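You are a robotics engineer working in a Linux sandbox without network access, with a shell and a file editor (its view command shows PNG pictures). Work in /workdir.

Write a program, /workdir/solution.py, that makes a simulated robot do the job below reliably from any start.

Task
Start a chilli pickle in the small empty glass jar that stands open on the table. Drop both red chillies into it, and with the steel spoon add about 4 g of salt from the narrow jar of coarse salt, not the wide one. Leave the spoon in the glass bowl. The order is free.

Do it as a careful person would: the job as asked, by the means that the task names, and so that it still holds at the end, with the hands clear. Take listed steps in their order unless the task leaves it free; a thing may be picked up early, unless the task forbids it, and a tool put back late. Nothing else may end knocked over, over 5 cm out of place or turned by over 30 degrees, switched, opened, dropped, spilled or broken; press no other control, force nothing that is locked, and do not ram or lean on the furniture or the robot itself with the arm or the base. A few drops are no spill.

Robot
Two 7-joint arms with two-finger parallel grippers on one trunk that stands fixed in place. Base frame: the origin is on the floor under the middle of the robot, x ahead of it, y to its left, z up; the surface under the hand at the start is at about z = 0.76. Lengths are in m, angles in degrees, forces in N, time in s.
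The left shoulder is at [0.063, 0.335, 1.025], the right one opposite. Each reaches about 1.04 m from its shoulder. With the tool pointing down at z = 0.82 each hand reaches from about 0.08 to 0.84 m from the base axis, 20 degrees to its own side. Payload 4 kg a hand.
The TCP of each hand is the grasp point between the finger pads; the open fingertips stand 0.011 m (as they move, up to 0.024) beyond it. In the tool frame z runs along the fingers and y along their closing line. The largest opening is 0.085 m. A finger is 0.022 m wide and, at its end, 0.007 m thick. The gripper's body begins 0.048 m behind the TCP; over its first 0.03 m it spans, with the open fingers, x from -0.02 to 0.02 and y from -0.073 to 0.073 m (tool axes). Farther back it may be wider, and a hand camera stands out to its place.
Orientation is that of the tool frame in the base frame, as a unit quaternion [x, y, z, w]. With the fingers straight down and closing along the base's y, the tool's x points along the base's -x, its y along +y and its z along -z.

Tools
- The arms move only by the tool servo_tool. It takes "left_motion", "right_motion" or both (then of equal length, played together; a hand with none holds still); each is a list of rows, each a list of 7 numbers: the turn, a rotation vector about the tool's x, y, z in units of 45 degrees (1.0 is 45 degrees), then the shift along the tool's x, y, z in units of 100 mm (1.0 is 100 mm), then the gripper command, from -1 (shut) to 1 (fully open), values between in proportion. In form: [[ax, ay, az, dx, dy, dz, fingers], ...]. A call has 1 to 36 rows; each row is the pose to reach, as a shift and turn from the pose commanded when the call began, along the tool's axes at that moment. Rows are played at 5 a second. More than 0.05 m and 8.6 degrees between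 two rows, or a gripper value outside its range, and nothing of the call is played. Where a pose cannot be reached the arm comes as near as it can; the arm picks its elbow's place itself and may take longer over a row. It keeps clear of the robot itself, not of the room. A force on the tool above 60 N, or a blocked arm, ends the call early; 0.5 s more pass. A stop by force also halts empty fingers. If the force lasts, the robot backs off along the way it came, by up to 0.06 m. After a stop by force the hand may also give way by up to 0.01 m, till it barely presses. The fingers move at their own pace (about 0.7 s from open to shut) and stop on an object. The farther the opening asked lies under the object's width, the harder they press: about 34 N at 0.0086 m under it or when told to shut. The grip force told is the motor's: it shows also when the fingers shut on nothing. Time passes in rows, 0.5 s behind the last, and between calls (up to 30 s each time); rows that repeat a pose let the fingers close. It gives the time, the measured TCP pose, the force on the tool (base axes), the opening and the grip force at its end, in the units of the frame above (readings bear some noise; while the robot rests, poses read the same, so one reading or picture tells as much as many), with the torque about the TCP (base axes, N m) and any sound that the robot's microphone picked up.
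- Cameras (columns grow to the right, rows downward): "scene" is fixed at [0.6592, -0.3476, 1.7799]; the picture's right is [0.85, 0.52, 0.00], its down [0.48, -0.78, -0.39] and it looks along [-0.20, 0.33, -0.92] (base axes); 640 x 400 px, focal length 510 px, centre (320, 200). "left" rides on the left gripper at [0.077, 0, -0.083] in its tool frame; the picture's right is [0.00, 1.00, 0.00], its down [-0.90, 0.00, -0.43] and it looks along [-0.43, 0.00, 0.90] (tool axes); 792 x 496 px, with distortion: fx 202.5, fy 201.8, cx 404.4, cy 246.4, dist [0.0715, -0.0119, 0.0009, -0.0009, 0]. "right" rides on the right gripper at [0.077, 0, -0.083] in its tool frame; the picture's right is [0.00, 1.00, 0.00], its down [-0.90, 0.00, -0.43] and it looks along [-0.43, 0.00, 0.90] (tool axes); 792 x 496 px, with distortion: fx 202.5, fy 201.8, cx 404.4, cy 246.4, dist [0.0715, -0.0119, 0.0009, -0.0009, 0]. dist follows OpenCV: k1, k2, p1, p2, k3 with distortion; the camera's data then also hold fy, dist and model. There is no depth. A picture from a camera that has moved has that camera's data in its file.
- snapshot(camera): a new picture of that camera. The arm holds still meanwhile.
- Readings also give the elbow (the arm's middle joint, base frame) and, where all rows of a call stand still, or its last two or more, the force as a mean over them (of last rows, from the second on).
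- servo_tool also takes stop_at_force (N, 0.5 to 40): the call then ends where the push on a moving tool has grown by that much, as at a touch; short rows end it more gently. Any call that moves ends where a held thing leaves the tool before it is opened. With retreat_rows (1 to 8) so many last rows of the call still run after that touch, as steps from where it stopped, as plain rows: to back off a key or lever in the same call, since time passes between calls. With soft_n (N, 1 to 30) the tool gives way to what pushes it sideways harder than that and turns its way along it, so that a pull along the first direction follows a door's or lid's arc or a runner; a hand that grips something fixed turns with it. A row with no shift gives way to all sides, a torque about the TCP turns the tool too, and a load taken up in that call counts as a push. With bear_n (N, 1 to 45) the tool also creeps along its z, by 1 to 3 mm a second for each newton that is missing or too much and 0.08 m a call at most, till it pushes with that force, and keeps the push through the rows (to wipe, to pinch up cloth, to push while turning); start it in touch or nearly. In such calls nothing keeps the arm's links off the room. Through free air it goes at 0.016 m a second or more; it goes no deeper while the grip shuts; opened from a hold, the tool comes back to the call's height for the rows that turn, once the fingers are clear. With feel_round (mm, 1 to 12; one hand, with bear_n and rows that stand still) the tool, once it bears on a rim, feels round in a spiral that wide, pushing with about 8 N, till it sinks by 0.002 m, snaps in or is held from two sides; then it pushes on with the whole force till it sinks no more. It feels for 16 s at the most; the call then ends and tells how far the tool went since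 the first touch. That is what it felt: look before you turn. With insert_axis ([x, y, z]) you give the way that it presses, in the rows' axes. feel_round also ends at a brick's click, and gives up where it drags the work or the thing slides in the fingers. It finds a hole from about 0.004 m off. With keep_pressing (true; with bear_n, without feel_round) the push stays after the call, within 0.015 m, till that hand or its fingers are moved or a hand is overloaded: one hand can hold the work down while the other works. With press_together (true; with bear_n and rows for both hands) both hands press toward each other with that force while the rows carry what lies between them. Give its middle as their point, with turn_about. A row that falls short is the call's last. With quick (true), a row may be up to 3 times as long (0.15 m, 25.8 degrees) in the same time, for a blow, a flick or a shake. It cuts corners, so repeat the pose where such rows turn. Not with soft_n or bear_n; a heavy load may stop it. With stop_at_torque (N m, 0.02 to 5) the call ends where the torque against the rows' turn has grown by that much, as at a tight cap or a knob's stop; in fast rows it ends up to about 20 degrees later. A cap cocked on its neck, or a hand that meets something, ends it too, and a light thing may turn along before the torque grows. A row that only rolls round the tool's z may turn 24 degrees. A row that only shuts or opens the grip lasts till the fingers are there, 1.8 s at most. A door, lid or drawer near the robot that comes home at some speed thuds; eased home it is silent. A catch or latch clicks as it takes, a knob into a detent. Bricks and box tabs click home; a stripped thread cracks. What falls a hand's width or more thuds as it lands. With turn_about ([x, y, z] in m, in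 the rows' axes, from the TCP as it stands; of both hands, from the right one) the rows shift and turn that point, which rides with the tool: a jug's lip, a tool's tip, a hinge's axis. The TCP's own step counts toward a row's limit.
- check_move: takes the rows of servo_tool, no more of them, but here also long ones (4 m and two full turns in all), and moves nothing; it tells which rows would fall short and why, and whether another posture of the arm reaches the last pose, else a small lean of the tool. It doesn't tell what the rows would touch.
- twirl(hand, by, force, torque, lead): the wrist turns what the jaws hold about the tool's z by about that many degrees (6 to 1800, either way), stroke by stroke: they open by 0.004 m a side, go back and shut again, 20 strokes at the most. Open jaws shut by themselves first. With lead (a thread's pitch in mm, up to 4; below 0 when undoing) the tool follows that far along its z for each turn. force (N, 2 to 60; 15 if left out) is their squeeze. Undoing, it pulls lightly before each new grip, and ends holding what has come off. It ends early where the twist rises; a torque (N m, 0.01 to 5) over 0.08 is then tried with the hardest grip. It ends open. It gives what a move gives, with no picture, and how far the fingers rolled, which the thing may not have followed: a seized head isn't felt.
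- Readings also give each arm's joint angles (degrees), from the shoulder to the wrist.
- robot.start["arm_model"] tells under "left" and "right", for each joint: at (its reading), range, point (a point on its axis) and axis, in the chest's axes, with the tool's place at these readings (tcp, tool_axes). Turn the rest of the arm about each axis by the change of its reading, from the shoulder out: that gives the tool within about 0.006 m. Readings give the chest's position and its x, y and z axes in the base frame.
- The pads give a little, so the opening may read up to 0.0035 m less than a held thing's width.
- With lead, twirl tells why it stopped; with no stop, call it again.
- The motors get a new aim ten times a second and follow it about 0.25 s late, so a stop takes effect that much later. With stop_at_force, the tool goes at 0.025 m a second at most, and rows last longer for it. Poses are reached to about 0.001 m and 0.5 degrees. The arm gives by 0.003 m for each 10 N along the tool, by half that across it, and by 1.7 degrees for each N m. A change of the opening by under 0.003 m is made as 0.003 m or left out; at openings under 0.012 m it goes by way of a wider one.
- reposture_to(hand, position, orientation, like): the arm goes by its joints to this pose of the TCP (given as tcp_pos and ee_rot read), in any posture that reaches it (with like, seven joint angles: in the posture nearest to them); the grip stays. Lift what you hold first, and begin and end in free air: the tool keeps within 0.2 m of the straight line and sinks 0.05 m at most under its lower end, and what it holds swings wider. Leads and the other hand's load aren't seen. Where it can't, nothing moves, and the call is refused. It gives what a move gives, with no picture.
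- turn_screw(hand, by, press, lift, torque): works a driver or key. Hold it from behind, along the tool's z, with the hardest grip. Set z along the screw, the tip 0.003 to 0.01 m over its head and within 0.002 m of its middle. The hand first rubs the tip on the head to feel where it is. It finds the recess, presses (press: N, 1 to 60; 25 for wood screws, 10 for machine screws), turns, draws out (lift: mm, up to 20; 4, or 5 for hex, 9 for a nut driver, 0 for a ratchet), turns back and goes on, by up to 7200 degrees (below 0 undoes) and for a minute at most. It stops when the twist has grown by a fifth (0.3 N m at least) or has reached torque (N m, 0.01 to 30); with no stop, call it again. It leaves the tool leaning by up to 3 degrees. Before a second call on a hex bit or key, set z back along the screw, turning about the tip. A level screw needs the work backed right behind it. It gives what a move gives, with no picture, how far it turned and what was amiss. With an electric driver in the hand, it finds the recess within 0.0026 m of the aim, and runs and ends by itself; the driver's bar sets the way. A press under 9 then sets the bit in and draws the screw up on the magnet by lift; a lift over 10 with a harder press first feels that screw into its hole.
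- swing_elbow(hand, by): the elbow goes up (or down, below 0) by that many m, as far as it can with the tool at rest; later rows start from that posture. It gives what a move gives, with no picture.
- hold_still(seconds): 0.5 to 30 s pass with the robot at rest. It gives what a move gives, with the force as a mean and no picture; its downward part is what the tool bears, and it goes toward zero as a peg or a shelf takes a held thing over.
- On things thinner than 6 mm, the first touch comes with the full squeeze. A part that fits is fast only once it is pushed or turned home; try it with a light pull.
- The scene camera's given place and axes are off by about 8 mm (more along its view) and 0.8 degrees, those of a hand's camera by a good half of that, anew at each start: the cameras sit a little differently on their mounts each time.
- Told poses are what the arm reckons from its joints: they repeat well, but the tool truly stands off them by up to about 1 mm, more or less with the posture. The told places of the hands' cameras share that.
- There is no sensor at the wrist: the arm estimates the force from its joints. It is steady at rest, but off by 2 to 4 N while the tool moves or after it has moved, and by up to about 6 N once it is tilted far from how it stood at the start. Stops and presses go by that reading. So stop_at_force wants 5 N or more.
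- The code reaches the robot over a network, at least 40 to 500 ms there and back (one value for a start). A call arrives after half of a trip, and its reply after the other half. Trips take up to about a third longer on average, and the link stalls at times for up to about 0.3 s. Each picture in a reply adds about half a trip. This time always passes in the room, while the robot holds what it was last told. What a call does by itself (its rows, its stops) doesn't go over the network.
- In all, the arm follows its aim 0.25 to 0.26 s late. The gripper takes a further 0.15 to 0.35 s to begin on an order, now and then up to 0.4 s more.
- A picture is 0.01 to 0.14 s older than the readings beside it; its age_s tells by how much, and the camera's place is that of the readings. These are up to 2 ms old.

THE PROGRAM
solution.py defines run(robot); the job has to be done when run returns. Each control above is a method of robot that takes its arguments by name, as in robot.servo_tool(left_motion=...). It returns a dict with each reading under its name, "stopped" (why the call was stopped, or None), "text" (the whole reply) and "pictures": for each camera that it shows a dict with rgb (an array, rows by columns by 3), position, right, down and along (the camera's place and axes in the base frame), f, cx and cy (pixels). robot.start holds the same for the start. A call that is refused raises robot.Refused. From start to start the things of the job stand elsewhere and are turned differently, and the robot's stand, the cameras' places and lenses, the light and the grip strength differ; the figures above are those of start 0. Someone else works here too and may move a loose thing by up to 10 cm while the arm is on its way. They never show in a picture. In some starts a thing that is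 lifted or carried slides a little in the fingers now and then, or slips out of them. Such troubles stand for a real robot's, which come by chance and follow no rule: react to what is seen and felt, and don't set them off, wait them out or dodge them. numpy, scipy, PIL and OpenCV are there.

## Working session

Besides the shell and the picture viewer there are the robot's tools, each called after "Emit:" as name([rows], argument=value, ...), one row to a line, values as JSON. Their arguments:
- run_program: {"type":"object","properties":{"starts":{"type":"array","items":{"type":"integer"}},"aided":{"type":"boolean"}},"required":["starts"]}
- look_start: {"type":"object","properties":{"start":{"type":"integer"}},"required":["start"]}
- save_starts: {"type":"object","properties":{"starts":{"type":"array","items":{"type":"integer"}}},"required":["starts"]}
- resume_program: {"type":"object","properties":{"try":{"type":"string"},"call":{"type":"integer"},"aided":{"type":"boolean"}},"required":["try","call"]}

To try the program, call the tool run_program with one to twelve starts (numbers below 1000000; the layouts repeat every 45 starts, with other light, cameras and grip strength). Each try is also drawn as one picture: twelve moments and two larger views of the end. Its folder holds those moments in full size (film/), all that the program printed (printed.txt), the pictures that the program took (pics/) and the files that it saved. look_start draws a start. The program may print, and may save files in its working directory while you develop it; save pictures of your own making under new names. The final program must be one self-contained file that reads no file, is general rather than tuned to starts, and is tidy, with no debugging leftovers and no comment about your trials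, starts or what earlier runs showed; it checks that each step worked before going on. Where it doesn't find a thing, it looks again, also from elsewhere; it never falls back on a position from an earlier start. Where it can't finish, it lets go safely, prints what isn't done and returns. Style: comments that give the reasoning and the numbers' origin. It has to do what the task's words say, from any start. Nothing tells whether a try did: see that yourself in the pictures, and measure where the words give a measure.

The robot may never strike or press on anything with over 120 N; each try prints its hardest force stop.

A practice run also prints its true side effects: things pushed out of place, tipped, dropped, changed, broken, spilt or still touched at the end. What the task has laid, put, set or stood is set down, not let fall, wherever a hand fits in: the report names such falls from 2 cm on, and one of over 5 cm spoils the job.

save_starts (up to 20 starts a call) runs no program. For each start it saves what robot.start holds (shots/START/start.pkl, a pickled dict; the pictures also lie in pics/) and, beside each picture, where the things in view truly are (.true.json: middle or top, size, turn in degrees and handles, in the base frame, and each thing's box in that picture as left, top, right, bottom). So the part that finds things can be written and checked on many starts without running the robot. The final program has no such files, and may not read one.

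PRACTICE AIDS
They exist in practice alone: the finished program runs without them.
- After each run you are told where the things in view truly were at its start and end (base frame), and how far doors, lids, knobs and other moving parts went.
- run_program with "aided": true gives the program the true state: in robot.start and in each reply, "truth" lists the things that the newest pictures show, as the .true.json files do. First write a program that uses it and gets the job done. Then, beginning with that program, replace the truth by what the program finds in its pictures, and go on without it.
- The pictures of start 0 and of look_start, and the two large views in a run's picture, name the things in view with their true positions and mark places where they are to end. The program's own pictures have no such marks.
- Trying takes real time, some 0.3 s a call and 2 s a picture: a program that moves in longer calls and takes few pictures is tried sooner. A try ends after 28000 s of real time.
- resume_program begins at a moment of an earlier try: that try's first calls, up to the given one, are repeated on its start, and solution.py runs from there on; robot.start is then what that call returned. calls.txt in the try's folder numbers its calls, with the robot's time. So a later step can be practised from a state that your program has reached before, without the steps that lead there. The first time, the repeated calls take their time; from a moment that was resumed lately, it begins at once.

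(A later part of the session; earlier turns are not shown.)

Emit:
run_program(starts=[49,54,57,62,63,68,71,73], aided=true)

```text
start 49: the program ran to its end; ended at 469 s after 284 calls; force stops 0; side effects: none; picture: runs/028_start49/film.png
truly, at the start (base frame, m): chilli middle [0.252, -0.004, 0.763], turned 149.0 degrees; empty jar middle [0.664, 0.085, 0.819], turned 146.0 degrees; chilli middle [0.261, -0.267, 0.764], turned -72.0 degrees; spoon middle [0.683, 0.26, 0.8], turned 13.0 degrees; salt jar middle [0.982, 0.264, 0.821], turned -75.0 degrees; glass bowl middle [0.638, 0.258, 0.787], turned -90.0 degrees; chilli middle [0.509, -0.103, 0.764], turned -90.0 degrees; chilli middle [0.509, -0.173, 0.763], turned -95.0 degrees; turmeric slice middle [0.497, -0.014, 0.767], turned 50.0 degrees; turmeric slice middle [0.526, -0.022, 0.769], turned -20.0 degrees; turmeric slice middle [0.519, 0.003, 0.773], turned -170.0 degrees; candle middle [0.49, 0.265, 0.782], turned -90.0 degrees; blue saucer middle [0.515, -0.005, 0.769], turned -90.0 degrees; turmeric slice middle [0.517, 0.0, 0.768], turned -90.0 degrees; chilli middle [0.508, -0.235, 0.763], turned -89.0 degrees; turmeric slice middle [0.502, 0.02, 0.768], turned 120.0 degrees
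truly, at the end (base frame, m): chilli middle [0.661, 0.058, 0.808], turned 72.0 degrees; empty jar middle [0.644, 0.061, 0.819], turned 146.0 degrees; chilli middle [0.647, 0.066, 0.792], turned -161.0 degrees; spoon middle [0.421, -0.116, 0.762], turned -100.0 degrees; salt jar middle [0.984, 0.265, 0.821], turned -76.0 degrees; glass bowl middle [0.64, 0.26, 0.787], turned -92.0 degrees; chilli middle [0.508, -0.235, 0.763], turned -89.0 degrees; chilli middle [0.509, -0.173, 0.763], turned -95.0 degrees; turmeric root middle [0.509, -0.334, 0.768], turned -90.0 degrees; chilli middle [0.509, -0.103, 0.764], turned -90.0 degrees; ginger slice middle [0.504, 0.147, 0.773], turned -170.0 degrees; ginger slice middle [0.527, 0.109, 0.767], turned 50.0 degrees; ginger slice middle [0.499, 0.119, 0.768], turned -20.0 degrees; ginger slice middle [0.533, 0.14, 0.768], turned 120.0 degrees; white saucer middle [0.515, 0.13, 0.769], turned -90.0 degrees; ginger slice middle [0.502, 0.148, 0.768], turned -90.0 degrees
Trying again: the right arm cannot change its posture.
Trying again: the right arm cannot change its posture.
Trying again: the right arm cannot change its posture.
Trying again: the right arm cannot change its posture.
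Not done: leave the spoon in the glass bowl (the right arm cannot change its posture).
In the jar: about 3.8 g of salt and 2 red chillies.

start 54: the program ran to its end; ended at 1366 s after 881 calls; force stops 0; side effects: none; picture: runs/028_start54/film.png
truly, at the start (base frame, m): chilli middle [0.29, -0.145, 0.763], turned -90.0 degrees; empty jar middle [0.819, 0.101, 0.819], turned -75.0 degrees; chilli middle [0.351, -0.073, 0.764], turned 135.0 degrees; spoon middle [0.683, 0.21, 0.8], turned 13.0 degrees; salt jar middle [0.81, 0.363, 0.821], turned 168.0 degrees; glass bowl middle [0.638, 0.208, 0.787], turned -90.0 degrees; chilli middle [0.509, -0.153, 0.764], turned -90.0 degrees; turmeric slice middle [0.497, -0.064, 0.767], turned 50.0 degrees; turmeric slice middle [0.519, -0.047, 0.773], turned -170.0 degrees; turmeric slice middle [0.526, -0.072, 0.769], turned -20.0 degrees; blue saucer middle [0.515, -0.055, 0.769], turned -90.0 degrees; turmeric slice middle [0.517, -0.05, 0.768], turned -90.0 degrees; turmeric slice middle [0.502, -0.03, 0.768], turned 120.0 degrees; chilli middle [0.509, -0.223, 0.763], turned -95.0 degrees; chilli middle [0.508, -0.285, 0.763], turned -89.0 degrees; ginger slice middle [0.499, 0.069, 0.768], turned -20.0 degrees
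truly, at the end (base frame, m): chilli middle [0.863, 0.124, 0.807], turned -31.0 degrees; empty jar middle [0.851, 0.114, 0.819], turned -74.0 degrees; chilli middle [0.852, 0.108, 0.793], turned -157.0 degrees; spoon middle [0.613, 0.19, 0.799], turned -137.0 degrees; salt jar middle [0.798, 0.366, 0.821], turned 157.0 degrees; glass bowl middle [0.644, 0.218, 0.787], turned -90.0 degrees; leafy twig middle [0.634, 0.132, 0.766], turned -90.0 degrees; chilli middle [0.508, -0.285, 0.763], turned -89.0 degrees; chilli middle [0.509, -0.223, 0.763], turned -95.0 degrees; garlic bulb middle [0.666, -0.315, 0.771], turned 35.0 degrees; garlic bulb middle [0.656, -0.349, 0.772], turned -127.0 degrees; turmeric root middle [0.509, -0.384, 0.768], turned -90.0 degrees; garlic bulb middle [0.692, -0.342, 0.772], turned -156.0 degrees; garlic bulb middle [0.67, -0.386, 0.773], turned -95.0 degrees; chilli middle [0.509, -0.153, 0.764], turned -90.0 degrees; garlic bulb middle [0.707, -0.365, 0.771], turned -6.0 degrees
Trying again: the salt jar slipped out of the left hand.
Trying again: the salt jar slipped out of the left hand.
Trying again: the salt jar does not stay where it is set.
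Trying again: the salt jar does not stay where it is set.
Trying again: the salt jar does not stay where it is set.
Trying again: the salt jar does not stay where it is set.
Not done: leave the salt jar in its place (the salt jar does not stay where it is set).
In the jar: about 4.4 g of salt and 2 red chillies.

start 57: the program ran to its end; ended at 408 s after 225 calls; force stops 0; side effects: none; picture: runs/028_start57/film.png
truly, at the start (base frame, m): chilli middle [0.284, 0.072, 0.763], turned -38.0 degrees; empty jar middle [0.661, -0.008, 0.819], turned 75.0 degrees; chilli middle [0.293, -0.211, 0.764], turned -125.0 degrees; spoon middle [0.683, 0.16, 0.8], turned 13.0 degrees; salt jar middle [1.007, 0.266, 0.821], turned 30.0 degrees; glass bowl middle [0.638, 0.158, 0.787], turned -90.0 degrees; turmeric slice middle [0.497, -0.114, 0.767], turned 50.0 degrees; turmeric slice middle [0.519, -0.097, 0.773], turned -170.0 degrees; turmeric slice middle [0.502, -0.08, 0.768], turned 120.0 degrees; turmeric slice middle [0.526, -0.122, 0.769], turned -20.0 degrees; turmeric slice middle [0.517, -0.1, 0.768], turned -90.0 degrees; blue saucer middle [0.515, -0.105, 0.769], turned -90.0 degrees; chilli middle [0.509, -0.203, 0.764], turned -90.0 degrees; chilli middle [0.509, -0.273, 0.763], turned -95.0 degrees; ginger slice middle [0.499, 0.019, 0.768], turned -20.0 degrees; ginger slice middle [0.527, 0.009, 0.767], turned 50.0 degrees
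truly, at the end (base frame, m): chilli middle [0.666, -0.032, 0.796], turned -79.0 degrees; empty jar middle [0.666, -0.032, 0.819], turned 75.0 degrees; chilli middle [0.672, -0.031, 0.793], turned -123.0 degrees; spoon middle [0.601, 0.143, 0.799], turned -149.0 degrees; salt jar middle [1.008, 0.267, 0.821], turned 35.0 degrees; glass bowl middle [0.64, 0.16, 0.787], turned -90.0 degrees; turmeric slice middle [0.519, -0.097, 0.773], turned -170.0 degrees; turmeric slice middle [0.517, -0.1, 0.768], turned -90.0 degrees; turmeric slice middle [0.526, -0.122, 0.769], turned -20.0 degrees; blue saucer middle [0.515, -0.105, 0.769], turned -90.0 degrees; turmeric slice middle [0.502, -0.08, 0.768], turned 120.0 degrees; turmeric slice middle [0.497, -0.114, 0.767], turned 50.0 degrees; ginger slice middle [0.529, 0.008, 0.767], turned 53.0 degrees; ginger slice middle [0.507, 0.006, 0.768], turned -20.0 degrees; steel bowl middle [0.83, 0.445, 0.815], turned -90.0 degrees; chilli middle [0.509, -0.203, 0.764], turned -90.0 degrees
In the jar: about 3.6 g of salt and 2 red chillies.

start 62: the program ran to its end; ended at 370 s after 203 calls; force stops 0; side effects: none; picture: runs/028_start62/film.png
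truly, at the start (base frame, m): chilli middle [0.36, -0.044, 0.763], turned -49.0 degrees; empty jar middle [0.81, 0.071, 0.819], turned 17.0 degrees; chilli middle [0.25, -0.128, 0.764], turned -75.0 degrees; spoon middle [0.683, 0.21, 0.8], turned 13.0 degrees; salt jar middle [0.855, 0.375, 0.821], turned -159.0 degrees; glass bowl middle [0.638, 0.208, 0.787], turned -90.0 degrees; candle middle [0.49, 0.215, 0.782], turned -90.0 degrees; lemon wedge middle [0.521, 0.431, 0.77], turned -85.0 degrees; lemon wedge middle [0.552, 0.431, 0.771], turned -88.0 degrees; turmeric slice middle [0.497, -0.064, 0.767], turned 50.0 degrees; turmeric slice middle [0.519, -0.047, 0.773], turned -170.0 degrees; turmeric slice middle [0.502, -0.03, 0.768], turned 120.0 degrees; lemon wedge middle [0.522, 0.477, 0.77], turned -98.0 degrees; blue saucer middle [0.515, -0.055, 0.769], turned -90.0 degrees; turmeric slice middle [0.517, -0.05, 0.768], turned -90.0 degrees; lemon wedge middle [0.582, 0.431, 0.77], turned -100.0 degrees
truly, at the end (base frame, m): chilli middle [0.834, 0.093, 0.806], turned -61.0 degrees; empty jar middle [0.828, 0.081, 0.819], turned 17.0 degrees; chilli middle [0.834, 0.079, 0.793], turned -118.0 degrees; spoon middle [0.629, 0.172, 0.799], turned -107.0 degrees; salt jar middle [0.854, 0.375, 0.821], turned -154.0 degrees; glass bowl middle [0.64, 0.212, 0.787], turned -92.0 degrees; leafy twig middle [0.634, 0.132, 0.766], turned -90.0 degrees; chilli middle [0.508, -0.285, 0.763], turned -89.0 degrees; garlic bulb middle [0.666, -0.315, 0.771], turned 35.0 degrees; chilli middle [0.509, -0.223, 0.763], turned -95.0 degrees; garlic bulb middle [0.656, -0.349, 0.772], turned -127.0 degrees; turmeric root middle [0.509, -0.384, 0.768], turned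 -90.0 degrees; garlic bulb middle [0.692, -0.342, 0.772], turned -156.0 degrees; garlic bulb middle [0.67, -0.386, 0.773], turned -95.0 degrees; ginger slice middle [0.533, 0.09, 0.768], turned 120.0 degrees; chilli middle [0.509, -0.153, 0.764], turned -90.0 degrees
In the jar: about 4.6 g of salt and 2 red chillies.

start 63: the program ran to its end; ended at 612 s after 364 calls; force stops 0; side effects: none; picture: runs/028_start63/film.png
truly, at the start (base frame, m): chilli middle [0.618, -0.205, 0.763], turned -62.0 degrees; empty jar middle [0.996, 0.13, 0.819], turned -10.0 degrees; chilli middle [0.835, -0.459, 0.764], turned 97.0 degrees; spoon middle [0.794, 0.172, 0.8], turned 58.0 degrees; salt jar middle [1.008, 0.481, 0.821], turned 98.0 degrees; glass bowl middle [0.764, 0.139, 0.787], turned -45.0 degrees; lemon wedge middle [0.491, 0.247, 0.77], turned -53.0 degrees; lemon wedge middle [0.511, 0.271, 0.771], turned -46.0 degrees; lemon wedge middle [0.523, 0.214, 0.77], turned -40.0 degrees; lemon wedge middle [0.545, 0.236, 0.771], turned -43.0 degrees; lemon wedge middle [0.531, 0.291, 0.77], turned -38.0 degrees; steel plate middle [0.52, 0.244, 0.77], turned -45.0 degrees; lemon wedge middle [0.566, 0.257, 0.77], turned -55.0 degrees; candle middle [0.654, 0.039, 0.782], turned -45.0 degrees
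truly, at the end (base frame, m): chilli middle [0.972, 0.129, 0.796], turned 84.0 degrees; empty jar middle [0.972, 0.129, 0.819], turned -16.0 degrees; chilli middle [0.962, 0.123, 0.801], turned -117.0 degrees; spoon middle [0.746, 0.105, 0.799], turned -117.0 degrees; salt jar middle [1.007, 0.481, 0.821], turned 98.0 degrees; glass bowl middle [0.763, 0.143, 0.787], turned -46.0 degrees; leafy twig middle [0.814, 0.082, 0.766], turned -45.0 degrees; ginger slice middle [0.772, -0.019, 0.768], turned 165.0 degrees; ginger slice middle [0.747, -0.034, 0.773], turned -125.0 degrees; ginger slice middle [0.791, -0.045, 0.767], turned 95.0 degrees; candle middle [0.654, 0.039, 0.782], turned -45.0 degrees; white saucer middle [0.767, -0.039, 0.769], turned -45.0 degrees; ginger slice middle [0.745, -0.035, 0.768], turned -45.0 degrees; ginger slice middle [0.764, -0.058, 0.768], turned 25.0 degrees; turmeric end middle [1.119, 0.193, 0.765], turned -45.0 degrees; turmeric slice middle [0.86, -0.125, 0.773], turned -125.0 degrees
Trying again: the empty jar slipped out of the left hand.
In the jar: about 3.8 g of salt and 2 red chillies.

start 68: the program ran to its end; ended at 443 s after 224 calls; force stops 0; side effects: none; picture: runs/028_start68/film.png
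truly, at the start (base frame, m): chilli middle [0.425, -0.104, 0.763], turned -167.0 degrees; empty jar middle [0.792, -0.021, 0.819], turned 154.0 degrees; chilli middle [0.289, -0.267, 0.764], turned 60.0 degrees; spoon middle [0.683, 0.16, 0.8], turned 13.0 degrees; salt jar middle [0.965, 0.308, 0.821], turned -42.0 degrees; glass bowl middle [0.638, 0.158, 0.787], turned -90.0 degrees; candle middle [0.49, 0.165, 0.782], turned -90.0 degrees; turmeric slice middle [0.497, -0.114, 0.767], turned 50.0 degrees; ginger slice middle [0.504, 0.047, 0.773], turned -170.0 degrees; turmeric slice middle [0.519, -0.097, 0.773], turned -170.0 degrees; turmeric slice middle [0.502, -0.08, 0.768], turned 120.0 degrees; ginger slice middle [0.502, 0.048, 0.768], turned -90.0 degrees
truly, at the end (base frame, m): chilli middle [0.777, 0.012, 0.797], turned -64.0 degrees; empty jar middle [0.78, 0.009, 0.819], turned 153.0 degrees; chilli middle [0.768, -0.008, 0.798], turned 67.0 degrees; spoon middle [0.616, 0.125, 0.799], turned -126.0 degrees; salt jar middle [0.965, 0.306, 0.821], turned -42.0 degrees; glass bowl middle [0.639, 0.16, 0.787], turned -90.0 degrees; leafy twig middle [0.634, 0.082, 0.766], turned -90.0 degrees; chilli middle [0.509, -0.273, 0.763], turned -95.0 degrees; ginger slice middle [0.533, 0.04, 0.768], turned 120.0 degrees; chilli middle [0.508, -0.335, 0.763], turned -89.0 degrees; ginger slice middle [0.527, 0.009, 0.767], turned 50.0 degrees; chilli middle [0.509, -0.203, 0.764], turned -90.0 degrees; ginger slice middle [0.504, 0.047, 0.773], turned -170.0 degrees; white saucer middle [0.515, 0.03, 0.769], turned -90.0 degrees; garlic bulb middle [0.666, -0.365, 0.771], turned 35.0 degrees; ginger slice middle [0.502, 0.048, 0.768], turned -90.0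 degrees
In the jar: about 4.7 g of salt and 2 red chillies.

start 71: the program ran to its end; ended at 405 s after 194 calls; force stops 0; side effects: none; picture: runs/028_start71/film.png
truly, at the start (base frame, m): chilli middle [0.282, -0.27, 0.763], turned 26.0 degrees; empty jar middle [0.636, -0.088, 0.819], turned -168.0 degrees; chilli middle [0.387, -0.23, 0.764], turned -71.0 degrees; spoon middle [0.683, 0.16, 0.8], turned 13.0 degrees; salt jar middle [0.971, 0.038, 0.821], turned -71.0 degrees; glass bowl middle [0.638, 0.158, 0.787], turned -90.0 degrees; candle middle [0.49, 0.165, 0.782], turned -90.0 degrees; ginger slice middle [0.504, 0.047, 0.773], turned -170.0 degrees; ginger slice middle [0.502, 0.048, 0.768], turned -90.0 degrees; ginger slice middle [0.499, 0.019, 0.768], turned -20.0 degrees; ginger slice middle [0.533, 0.04, 0.768], turned 120.0 degrees; white saucer middle [0.515, 0.03, 0.769], turned -90.0 degrees; ginger slice middle [0.527, 0.009, 0.767], turned 50.0 degrees; leafy twig middle [0.634, 0.082, 0.766], turned -90.0 degrees; turmeric slice middle [0.502, -0.08, 0.768], turned 120.0 degrees; chilli middle [0.509, -0.203, 0.764], turned -90.0 degrees
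truly, at the end (base frame, m): chilli middle [0.634, -0.093, 0.796], turned 53.0 degrees; empty jar middle [0.636, -0.088, 0.819], turned -168.0 degrees; chilli middle [0.641, -0.088, 0.793], turned -113.0 degrees; spoon middle [0.608, 0.132, 0.799], turned -142.0 degrees; salt jar middle [0.97, 0.036, 0.821], turned -71.0 degrees; glass bowl middle [0.639, 0.159, 0.787], turned -90.0 degrees; turmeric slice middle [0.519, -0.097, 0.773], turned -170.0 degrees; turmeric slice middle [0.526, -0.122, 0.769], turned -20.0 degrees; turmeric slice middle [0.497, -0.114, 0.767], turned 50.0 degrees; turmeric slice middle [0.517, -0.1, 0.768], turned -90.0 degrees; blue saucer middle [0.515, -0.105, 0.769], turned -90.0 degrees; turmeric slice middle [0.502, -0.08, 0.768], turned 120.0 degrees; chilli middle [0.509, -0.203, 0.764], turned -90.0 degrees; chilli middle [0.509, -0.273, 0.763], turned -95.0 degrees; ginger slice middle [0.527, 0.009, 0.767], turned 50.0 degrees; ginger slice middle [0.499, 0.019, 0.768], turned -20.0 degrees
In the jar: about 4.1 g of salt and 2 red chillies.

start 73: the program ran to its end; ended at 415 s after 218 calls; force stops 0; side effects: none; picture: runs/028_start73/film.png
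truly, at the start (base frame, m): chilli middle [0.399, 0.081, 0.763], turned 116.0 degrees; empty jar middle [0.644, -0.06, 0.819], turned -39.0 degrees; chilli middle [0.302, -0.256, 0.764], turned -81.0 degrees; spoon middle [0.683, 0.16, 0.8], turned 13.0 degrees; salt jar middle [0.978, 0.25, 0.821], turned -162.0 degrees; glass bowl middle [0.638, 0.158, 0.787], turned -90.0 degrees; candle middle [0.49, 0.165, 0.782], turned -90.0 degrees; turmeric slice middle [0.519, -0.097, 0.773], turned -170.0 degrees; turmeric slice middle [0.497, -0.114, 0.767], turned 50.0 degrees; turmeric slice middle [0.502, -0.08, 0.768], turned 120.0 degrees; turmeric slice middle [0.517, -0.1, 0.768], turned -90.0 degrees; turmeric slice middle [0.526, -0.122, 0.769], turned -20.0 degrees; blue saucer middle [0.515, -0.105, 0.769], turned -90.0 degrees; chilli middle [0.509, -0.203, 0.764], turned -90.0 degrees; lemon wedge middle [0.521, 0.381, 0.77], turned -85.0 degrees; ginger slice middle [0.499, 0.019, 0.768], turned -20.0 degrees
truly, at the end (base frame, m): chilli middle [0.693, -0.015, 0.796], turned 112.0 degrees; empty jar middle [0.694, -0.015, 0.819], turned -31.0 degrees; chilli middle [0.696, -0.012, 0.792], turned -105.0 degrees; spoon middle [0.607, 0.133, 0.799], turned -141.0 degrees; salt jar middle [0.977, 0.251, 0.821], turned -166.0 degrees; glass bowl middle [0.639, 0.159, 0.787], turned -90.0 degrees; turmeric slice middle [0.519, -0.097, 0.773], turned -170.0 degrees; turmeric slice middle [0.517, -0.1, 0.768], turned -90.0 degrees; turmeric slice middle [0.526, -0.122, 0.769], turned -20.0 degrees; turmeric slice middle [0.502, -0.08, 0.768], turned 120.0 degrees; blue saucer middle [0.515, -0.105, 0.769], turned -90.0 degrees; turmeric slice middle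 [0.497, -0.114, 0.767], turned 50.0 degrees; ginger slice middle [0.527, 0.009, 0.767], turned 50.0 degrees; ginger slice middle [0.499, 0.019, 0.768], turned -20.0 degrees; ginger slice middle [0.533, 0.04, 0.768], turned 120.0 degrees; white saucer middle [0.515, 0.03, 0.769], turned -90.0 degrees
In the jar: about 3.8 g of salt and 2 red chillies.
```

```bash
cd /workdir && cp -r src src_028; grep -v '   cand\|      pic' runs/028_start49/log.txt | cut -c1-230 | sed -n 1,200p
```

```text
glass bowl [0.6412 0.2588 0.8114] 0.39
salt jar [0.986  0.2652 0.8835] 0.21
   elbow left [ 0.013 -0.092  0.025] [-21.  45. -17.  65. -34.  37.  64.] (np.float64(0.0008933100604493053), np.float64(0.2828513667140984)) 33.6
   elbow left [0.032 0.12  0.037] [ 30.  44.  19.  67.  31.  35. -61.] (np.float64(0.0005157608530810477), np.float64(0.38667906904568483)) 39.4
   closely 2 [0.9857 0.2656 0.8835] 0.59 [[0.982, 0.264, 0.821]]
empty jar [0.6671 0.0852 0.878 ] 0.45
   spoon [6.5554 7.3492 0.058  0.0007] 0.59
STEP look over the table 39.4 None
   check empty jar [0.6677 0.0844 0.878 ] [ 0.0006 -0.0008  0.    ] 0.69 dip 67 [[0.664, 0.085, 0.819]]
   grains [[48.0, 43.0], [52.0, -9.0], [76.0, -7.0], [82.0, -18.0]] [[0.664, 0.085, 0.819]]
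   check empty jar [0.6666 0.0849 0.878 ] [-0.0011  0.0005  0.    ] 0.7 dip 87 [[0.664, 0.085, 0.819]]
   check empty jar [0.6666 0.0846 0.878 ] [ 0.     -0.0003  0.    ] 0.52 dip 87 [[0.664, 0.085, 0.819]]
   grasp left empty jar 0.072 38.9 [-1.6, -0.7, -2.1] 60.1
   close by [0.667  0.0853 0.878 ] [0.0004 0.0007 0.    ] 0.46 [[0.664, 0.085, 0.819]]
   dab 0 [0. 0.] left [[-18.0, -24.0]] come [[4.0, 9.0]] [[0.664, 0.085, 0.835]]
   dab 1 [0. 0.] left [[4.0, 9.0]] come [[-8.0, -15.0]] [[0.664, 0.085, 0.836]]
   dab 2 [0. 0.] left [[-9.0, -15.0]] come [[-1.0, -2.0]] [[0.664, 0.085, 0.836]]
   dab 3 [0. 0.] left [[-1.0, -2.0]] come [[7.0, 14.0]] [[0.664, 0.085, 0.836]]
   dab 4 [-21. -24.] left [] come [] [[0.643, 0.061, 0.836]]
   check empty jar [0.6461 0.0608 0.878 ] [ 0.0003 -0.0002  0.    ] 0.69 dip 87 [[0.644, 0.061, 0.819]]
   check empty jar [0.646  0.0608 0.878 ] [-0.0001 -0.      0.    ] 0.68 dip 87 [[0.644, 0.061, 0.819]]
STEP stand the pickle jar on clean cloth 93.5 None
   check glass bowl [0.6412 0.2588 0.8114] [-0. -0.  0.] 0.61 dip 81 [[0.638, 0.258, 0.787]]
   spoon [ 6.1438  5.9861  0.0608 -0.0007] 0.37
   grasp left spoon 0.0127 39.0 [-1.3, -1.0, -0.6] 102.7
   elbow right [-0.017 -0.005  0.017] [ 41.  47. -10. 121.  -8. -55.   9.] (np.float64(0.0007705017846044147), np.float64(0.17038365868903765)) 122.8
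   check glass bowl [0.6415 0.2607 0.8114] [0.0002 0.0019 0.    ] 0.59 dip 39 [[0.639, 0.259, 0.787]]
   spoon [219.302    4.8077   0.0622   0.0008] 0.39
   grasp right spoon 0.0017 31.2 [-3.2, -1.6, 2.5] 128.4
   elbow right [0.034 0.275 0.364] [-38.  58. -47. 101. -69.  50.  53.] (np.float64(0.00032376006966097526), np.float64(0.34047740766726475)) 140.6
   held spoon 0.182 [ 0.0032 -0.     -0.0154 -0.7031 -0.1371] 0.53 [0.0011 0.0044 0.1526]
   elbow right [0.076 0.145 0.029] [-42.  33. -17. 112. -78.  68.  51.] (np.float64(0.0004999999999999782), np.float64(0.15253975627082542)) 147.0
   check salt jar [0.987  0.2625 0.8835] [ 0.0013 -0.0031  0.    ] 0.55 dip 43 [[0.982, 0.264, 0.821]]
   check salt jar [0.977  0.266  0.8835] [-0.01    0.0035  0.    ] 0.42 dip 36 [[0.982, 0.264, 0.821]]
   wider [0.977  0.266  0.8835] 0.42
   check salt jar [0.9773 0.2659 0.8835] [ 0.0003 -0.0001  0.    ] 0.44 dip 39 [[0.982, 0.264, 0.821]]
   wider [0.9773 0.2659 0.8835] 0.44
   grasp left salt jar 0.0756 39.1 [-1.0, 1.5, -3.1] 156.9
   held jar [ 0.0702 -0.001  -0.0141 16.6349] 0.44 [0.27, 0.43, 0.44, 0.42, 0.34, 0.34, 0.34]
   camera in jar frame [-0.0641 -0.001   0.0263]
   stations [1.2 1.5 2.  2.1 3.2 3.8] [0.69 0.18 1.03] -8
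   held jar [ 0.0741 -0.0003 -0.019  20.8507] 0.4 [0.26, 0.4, 0.34, 0.4, 0.3, 0.3, 0.31]
   camera in jar frame [-0.0588 -0.0003  0.0255]
   top view [0.6453 0.0606 0.878 ] 0.63 [[0.644, 0.061, 0.819]]
   held jar [ 0.0739 -0.0006 -0.0191 20.7563] 0.4 [0.4, 0.4, 0.34, 0.33, 0.4, 0.34, 0.29]
   camera in jar frame [-0.0587 -0.0006  0.0256]
   elbow right [-0.013  0.083  0.024] [  1.  54. -12.  80. -91.  67.  45.] (np.float64(0.0004077710715776403), np.float64(0.31504262762576507)) 176.1
   held spoon 0.058 [ 0.004   0.0001 -0.0154 -1.1078 -1.2695] 0.58 [0.0008 0.0078 0.1525]
   held spoon 0.071 [ 0.0045  0.0001 -0.016  -1.906  -0.6279] 0.49 [-0.001   0.0059  0.1518]
   LOAD False 0.0 180.3
   held spoon 0.071 [ 0.0047 -0.     -0.0167 -2.1752 -0.4697] 0.46 [-0.0016  0.0054  0.1512]
   LOAD True 2.7 186.0
   scooped 0.072 heap 0.0666
   elbow right [-0.001  0.082  0.018] [  -2.   62.   -8.  100. -106.   95.   74.] (np.float64(0.00039581844785051306), np.float64(0.1467399026842545)) 192.5
   check empty jar [0.6447 0.0601 0.878 ] [-0.0006 -0.0005  0.    ] 0.41 dip 31 [[0.644, 0.061, 0.819]]
   wider [0.6447 0.0601 0.878 ] 0.41
   check empty jar [0.6447 0.0599 0.878 ] [ 0.     -0.0002  0.    ] 0.53 dip 36 [[0.644, 0.061, 0.819]]
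   top view [0.6451 0.0602 0.878 ] 0.64 [[0.644, 0.061, 0.819]]
   counted 2.94 alike 1.00 (change 2.87 colour 3.04)
   SALT load 2.70 spooned 2.70 total 2.89 204.8
   held jar [ 0.074  -0.0005 -0.0185 20.3023] 0.44 [0.44, 0.38, 0.44, 0.37, 0.37, 0.44, 0.28]
   camera in jar frame [-0.0595 -0.0005  0.0252]
   held spoon 0.058 [ 0.0054 -0.0003 -0.0151 -1.5731 -1.5342] 0.56 [0.0008 0.0082 0.1527]
   held spoon 0.071 [ 0.0049  0.0001 -0.0161 -2.113  -0.5507] 0.49 [-0.0013  0.0057  0.1518]
   LOAD False 0.01 213.1
   held spoon 0.071 [ 0.0053  0.0005 -0.0162 -2.454  -0.6184] 0.46 [-0.0019  0.0063  0.1516]
   LOAD True 1.37 218.5
   scooped 0.0686 heap 0.0659
   held spoon 0.07 [ 0.0041  0.0003 -0.0161 -1.8892 -0.5817] 0.49 [-0.0015  0.006   0.1518]
   LOAD False 0.54 224.2
   shed 48.80307443053382
   held spoon 0.07 [ 0.0049  0.0002 -0.0167 -2.2934 -0.7255] 0.46 [-0.0019  0.0063  0.1511]
   LOAD True 2.23 229.5
   scooped 0.0674 heap 0.0635
   held spoon 0.071 [ 0.0054  0.0004 -0.0168 -2.1016 -0.5126] 0.48 [-0.0008  0.0059  0.1511]
   LOAD False 1.3 235.0
   shed 48.80307443053382
   held spoon 0.071 [ 0.004   0.0001 -0.0161 -1.9511 -0.6168] 0.47 [-0.0017  0.0059  0.1518]
   LOAD False 0.09 240.5
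   shed 51.80307443053382
   held spoon 0.072 [ 0.0042  0.0002 -0.016  -2.3088 -0.5045] 0.47 [-0.0026  0.0057  0.1518]
   LOAD True 0.95 246.0
   scooped 0.0654 heap 0.0636
   check empty jar [0.6444 0.0602 0.878 ] [-0.0006 -0.0001  0.    ] 0.42 dip 31 [[0.644, 0.061, 0.819]]
   wider [0.6444 0.0602 0.878 ] 0.42
   check empty jar [0.645  0.0599 0.878 ] [ 0.0006 -0.0002  0.    ] 0.55 dip 36 [[0.644, 0.061, 0.819]]
   top view [0.6449 0.0602 0.878 ] 0.62 [[0.644, 0.061, 0.819]]
   counted 3.82 alike 1.00 (change 3.77 colour 3.90)
   SALT load 0.95 spooned 3.65 total 3.83 263.1
STEP add the salt 263.1 None
   held jar [ 0.0719  0.0007 -0.015  17.1144] 0.42 [0.39, 0.41, 0.13, 0.41, 0.39, 0.34, 0.42]
   held jar [ 0.0733 -0.0005 -0.0185 20.2998] 0.46 [0.3, 0.35, 0.46, 0.37, 0.24, 0.38, 0.46]
   LATE left 0.006 0.4 284.2
   set down True None [-0.03355326  0.00702761  0.00402366] [1.4, 1.1, 3.0]
   LATE left 0.0059 0.7 291.9
   check salt jar [0.9891 0.2645 0.8835] [ 0.0046 -0.0014 -0.0031] 0.65 dip 40 [[0.984, 0.265, 0.821]]
   check salt jar [0.9893 0.2644 0.8835] [ 0.0002 -0.0001  0.    ] 0.57 dip 40 [[0.984, 0.265, 0.821]]
STEP put the salt jar back 295.0 None
   held spoon 0.182 [ 0.0033  0.     -0.0149 -1.2163 -0.1658] 0.53 [-0.0002  0.0045  0.153 ]
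   REFUSED reposture right [ -1.  42.  14. 105. -98.  91.  56.] [ 40.  29.  -9. 104. -16. -18. -71.]
   REFUSED reposture right [ -1.  42.  14. 105. -98.  91.  56.] [ 49.  33. -15.  98. -68. -35. -33.]
   REFUSED reposture right [ -1.  42.  14. 105. -98.  91.  56.] [ 40.  29.  -9. 104. -16. -18. -71.]
   REFUSED reposture right [ -1.  42.  14. 105. -98.  91.  56.] [ 49.  33. -15.  98. -68. -35. -33.]
   BARRED right the right arm cannot change its posture None
MISHAP the right arm cannot change its posture  307.4 None [array([0.52 , 0.328, 1.05 ]), array([ 0.597, -0.116,  1.05 ])]
   held spoon 0.181 [ 0.0033  0.     -0.015  -1.0319 -0.2981] 0.55 [0.0002 0.0049 0.1529]
   REFUSED reposture right [ -1.  43.  14. 104. -96.  91.  55.] [ 39.  29. -10. 104. -16. -19. -72.]
   REFUSED reposture right [ -1.  43.  15. 104. -97.  92.  55.] [ 49.  33. -15.  98. -67. -35. -33.]
   REFUSED reposture right [ -1.  43.  15. 104. -97.  92.  55.] [ 39.  29. -10. 104. -16. -19. -72.]
   REFUSED reposture right [ -1.  43.  15. 104. -97.  92.  55.] [ 49.  33. -15.  98. -67. -35. -33.]
   BARRED right the right arm cannot change its posture None
MISHAP the right arm cannot change its posture  318.8 None [array([0.52 , 0.329, 1.05 ]), array([ 0.598, -0.116,  1.049])]
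   held spoon 0.181 [ 0.0032  0.     -0.0153 -0.9903 -0.4153] 0.54 [0.0002 0.0053 0.1526]
   REFUSED reposture right [ -1.  43.  14. 104. -97.  92.  55.] [ 39.  29. -10. 104. -16. -19. -72.]
   REFUSED reposture right [ -1.  43.  14. 104. -96.  91.  55.] [ 49.  33. -15.  98. -67. -36. -33.]
   REFUSED reposture right [ -1.  43.  14. 104. -96.  91.  55.] [ 39.  29. -10. 104. -16. -19. -72.]
   REFUSED reposture right [ -1.  43.  14. 104. -96.  91.  55.] [ 49.  33. -15.  98. -67. -36. -33.]
   BARRED right the right arm cannot change its posture None
MISHAP the right arm cannot change its posture  329.3 None [array([0.52 , 0.328, 1.05 ]), array([ 0.597, -0.116,  1.05 ])]
STEP leave the spoon in the glass bowl 329.3 the right arm cannot change its posture
STEP keep the pickle jar still 329.3 None
   pinch plans [(np.float64(9.4), 'left')]
   pod [ 0.2518 -0.0064  0.7645] [array([ 0.2524, -0.005 ,  0.7645])] (0.0, (180, 0, 0)) [[0.252, -0.004, 0.763], [0.261, -0.267, 0.764], [0.508, -0.235, 0.763], [0.509, -0.103, 0.764]]
   grasp left chilli 0.0096 38.7 [0.8, -0.5, 6.9] 340.6
   check empty jar [0.6463 0.0592 0.878 ] [ 0.0014 -0.0009  0.    ] 0.57 dip 58 [[0.644, 0.061, 0.819]]
   check empty jar [0.6478 0.0604 0.878 ] [0.0015 0.0012 0.    ] 0.42 dip 66 [[0.644, 0.061, 0.819]]
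   wider [0.6478 0.0604 0.878 ] 0.42
   check empty jar [0.6471 0.061  0.878 ] [-0.0008  0.0006  0.    ] 0.65 dip 68 [[0.644, 0.061, 0.819]]
   dropped 369 [[0.661, 0.058, 0.809], [0.261, -0.267, 0.764]]
   pinch plans [(np.float64(13.6), 'left')]
   pod [ 0.2646 -0.2586  0.7645] [array([ 0.2673, -0.2604,  0.7645])] (0.0, (0, 0, 0)) [[0.661, 0.058, 0.809], [0.261, -0.267, 0.764], [0.508, -0.235, 0.763], [0.509, -0.173, 0.763]]
   grasp left chilli 0.0101 39.2 [1.6, 0.2, 6.5] 368.3
   check empty jar [0.6462 0.059  0.878 ] [-0.0008 -0.002   0.    ] 0.58 dip 58 [[0.644, 0.061, 0.819]]
   check empty jar [0.6484 0.0606 0.878 ] [0.0022 0.0016 0.    ] 0.43 dip 66 [[0.644, 0.061, 0.819]]
   wider [0.6484 0.0606 0.878 ] 0.43
   check empty jar [0.6474 0.0612 0.878 ] [-0.0011  0.0006  0.    ] 0.66 dip 68 [[0.644, 0.061, 0.819]]
   dropped 868 [[0.661, 0.058, 0.808], [0.647, 0.066, 0.792]]
STEP drop both red chillies in 385.8 None
   check salt jar [0.9881 0.2665 0.8835] [-0.0012  0.0021  0.    ] 0.71 dip 66 [[0.984, 0.265, 0.821]]
   check salt jar [0.9882 0.2664 0.8835] [ 0.0001 -0.0001  0.    ] 0.72 dip 66 [[0.984, 0.265, 0.821]]
   check salt jar [0.9882 0.2665 0.8835] [0.     0.0001 0.    ] 0.71 dip 66 [[0.984, 0.265, 0.821]]
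STEP leave the salt jar in its place 395.1 None
   check empty jar [0.6472 0.0608 0.878 ] [-0.0002 -0.0004  0.    ] 0.69 dip 66 [[0.644, 0.061, 0.819]]
   check empty jar [0.6474 0.0608 0.878 ] [ 0.0002 -0.      0.    ] 0.69 dip 66 [[0.644, 0.061, 0.819]]
   check empty jar [0.6472 0.0608 0.878 ] [-0.0001  0.      0.    ] 0.7 dip 66 [[0.644, 0.061, 0.819]]
STEP leave the pickle jar in its place 404.1 None
   held spoon 0.183 [ 0.0037  0.     -0.0149 -1.2262 -0.1916] 0.53 [0.0001 0.0046 0.1531]
   REFUSED reposture right [ -2.  43.  13. 104. -96.  91.  55.] [ 40.  29.  -9. 104. -17. -18. -71.]
   REFUSED reposture right [ -1.  43.  14. 104. -97.  92.  55.] [ 49.  33. -15.  98. -68. -36. -33.]
   REFUSED reposture right [ -1.  43.  14. 104. -97.  92.  55.] [ 40.  29.  -9. 104. -17. -18. -71.]
   REFUSED reposture right [ -1.  43.  14. 104. -97.  92.  55.] [ 49.  33. -15.  98. -68. -36. -33.]
   BARRED right the right arm cannot change its posture None
MISHAP the right arm cannot change its posture  415.6 None [array([0.519, 0.328, 1.05 ]), array([ 0.598, -0.116,  1.05 ])]
   held spoon 0.182 [ 0.0036  0.     -0.0149 -1.2029 -0.2888] 0.55 [0.0001 0.0049 0.153 ]
   REFUSED reposture right [ -1.  43.  14. 104. -96.  91.  55.] [ 40.  29. -10. 104. -17. -19. -71.]
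   REFUSED reposture right [ -1.  43.  14. 104. -96.  91.  55.] [ 49.  33. -15.  98. -68. -36. -33.]
   REFUSED reposture right [ -1.  43.  14. 104. -96.  91.  55.] [ 40.  29. -10. 104. -17. -19. -71.]
   REFUSED reposture right [ -1.  43.  14. 104. -96.  91.  55.] [ 49.  33. -15.  98. -68. -36. -33.]
   BARRED right the right arm cannot change its posture None
MISHAP the right arm cannot change its posture  426.8 None [array([0.52 , 0.328, 1.049]), array([ 0.597, -0.116,  1.049])]
   held spoon 0.183 [ 0.0037  0.     -0.0156 -1.2145 -0.167 ] 0.55 [0.0001 0.0045 0.1524]
   REFUSED reposture right [ -2.  43.  13. 104. -96.  91.  55.] [ 40.  29.  -9. 104. -17. -18. -71.]
   REFUSED reposture right [ -1.  43.  14. 104. -97.  92.  55.] [ 49.  33. -15.  98. -68. -35. -32.]
   REFUSED reposture right [ -1.  43.  14. 104. -97.  92.  55.] [ 40.  29.  -9. 104. -17. -18. -71.]
   REFUSED reposture right [ -1.  43.  14. 104. -97.  92.  55.] [ 49.  33. -15.  98. -68. -35. -32.]
   BARRED right the right arm cannot change its posture None
MISHAP the right arm cannot change its posture  438.2 None [array([0.52 , 0.328, 1.05 ]), array([ 0.597, -0.116,  1.05 ])]
STEP leave the spoon in the glass bowl 438.2 the right arm cannot change its posture
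STEP keep the pickle jar still 438.2 None
STEP drop both red chillies in 438.2 None
   check salt jar [0.9885 0.2669 0.8835] [0.0003 0.0004 0.    ] 0.74 dip 66 [[0.984, 0.265, 0.821]]
   check salt jar [0.9881 0.2662 0.8835] [-0.0004 -0.0007  0.    ] 0.73 dip 66 [[0.984, 0.265, 0.821]]
   check salt jar [0.9882 0.2663 0.8835] [0.0001 0.0001 0.    ] 0.71 dip 66 [[0.984, 0.265, 0.821]]
STEP leave the salt jar in its place 446.4 None
   check empty jar [0.6471 0.0607 0.878 ] [-0.0002 -0.0001  0.    ] 0.71 dip 66 [[0.644, 0.061, 0.819]]
   check empty jar [0.6473 0.0606 0.878 ] [ 0.0002 -0.      0.    ] 0.71 dip 66 [[0.644, 0.061, 0.819]]
   check empty jar [0.6471 0.0608 0.878 ] [-0.0002  0.0002  0.    ] 0.69 dip 66 [[0.644, 0.061, 0.819]]
STEP leave the pickle jar in its place 457.3 None
STEP clear the hands 468.4 None
```

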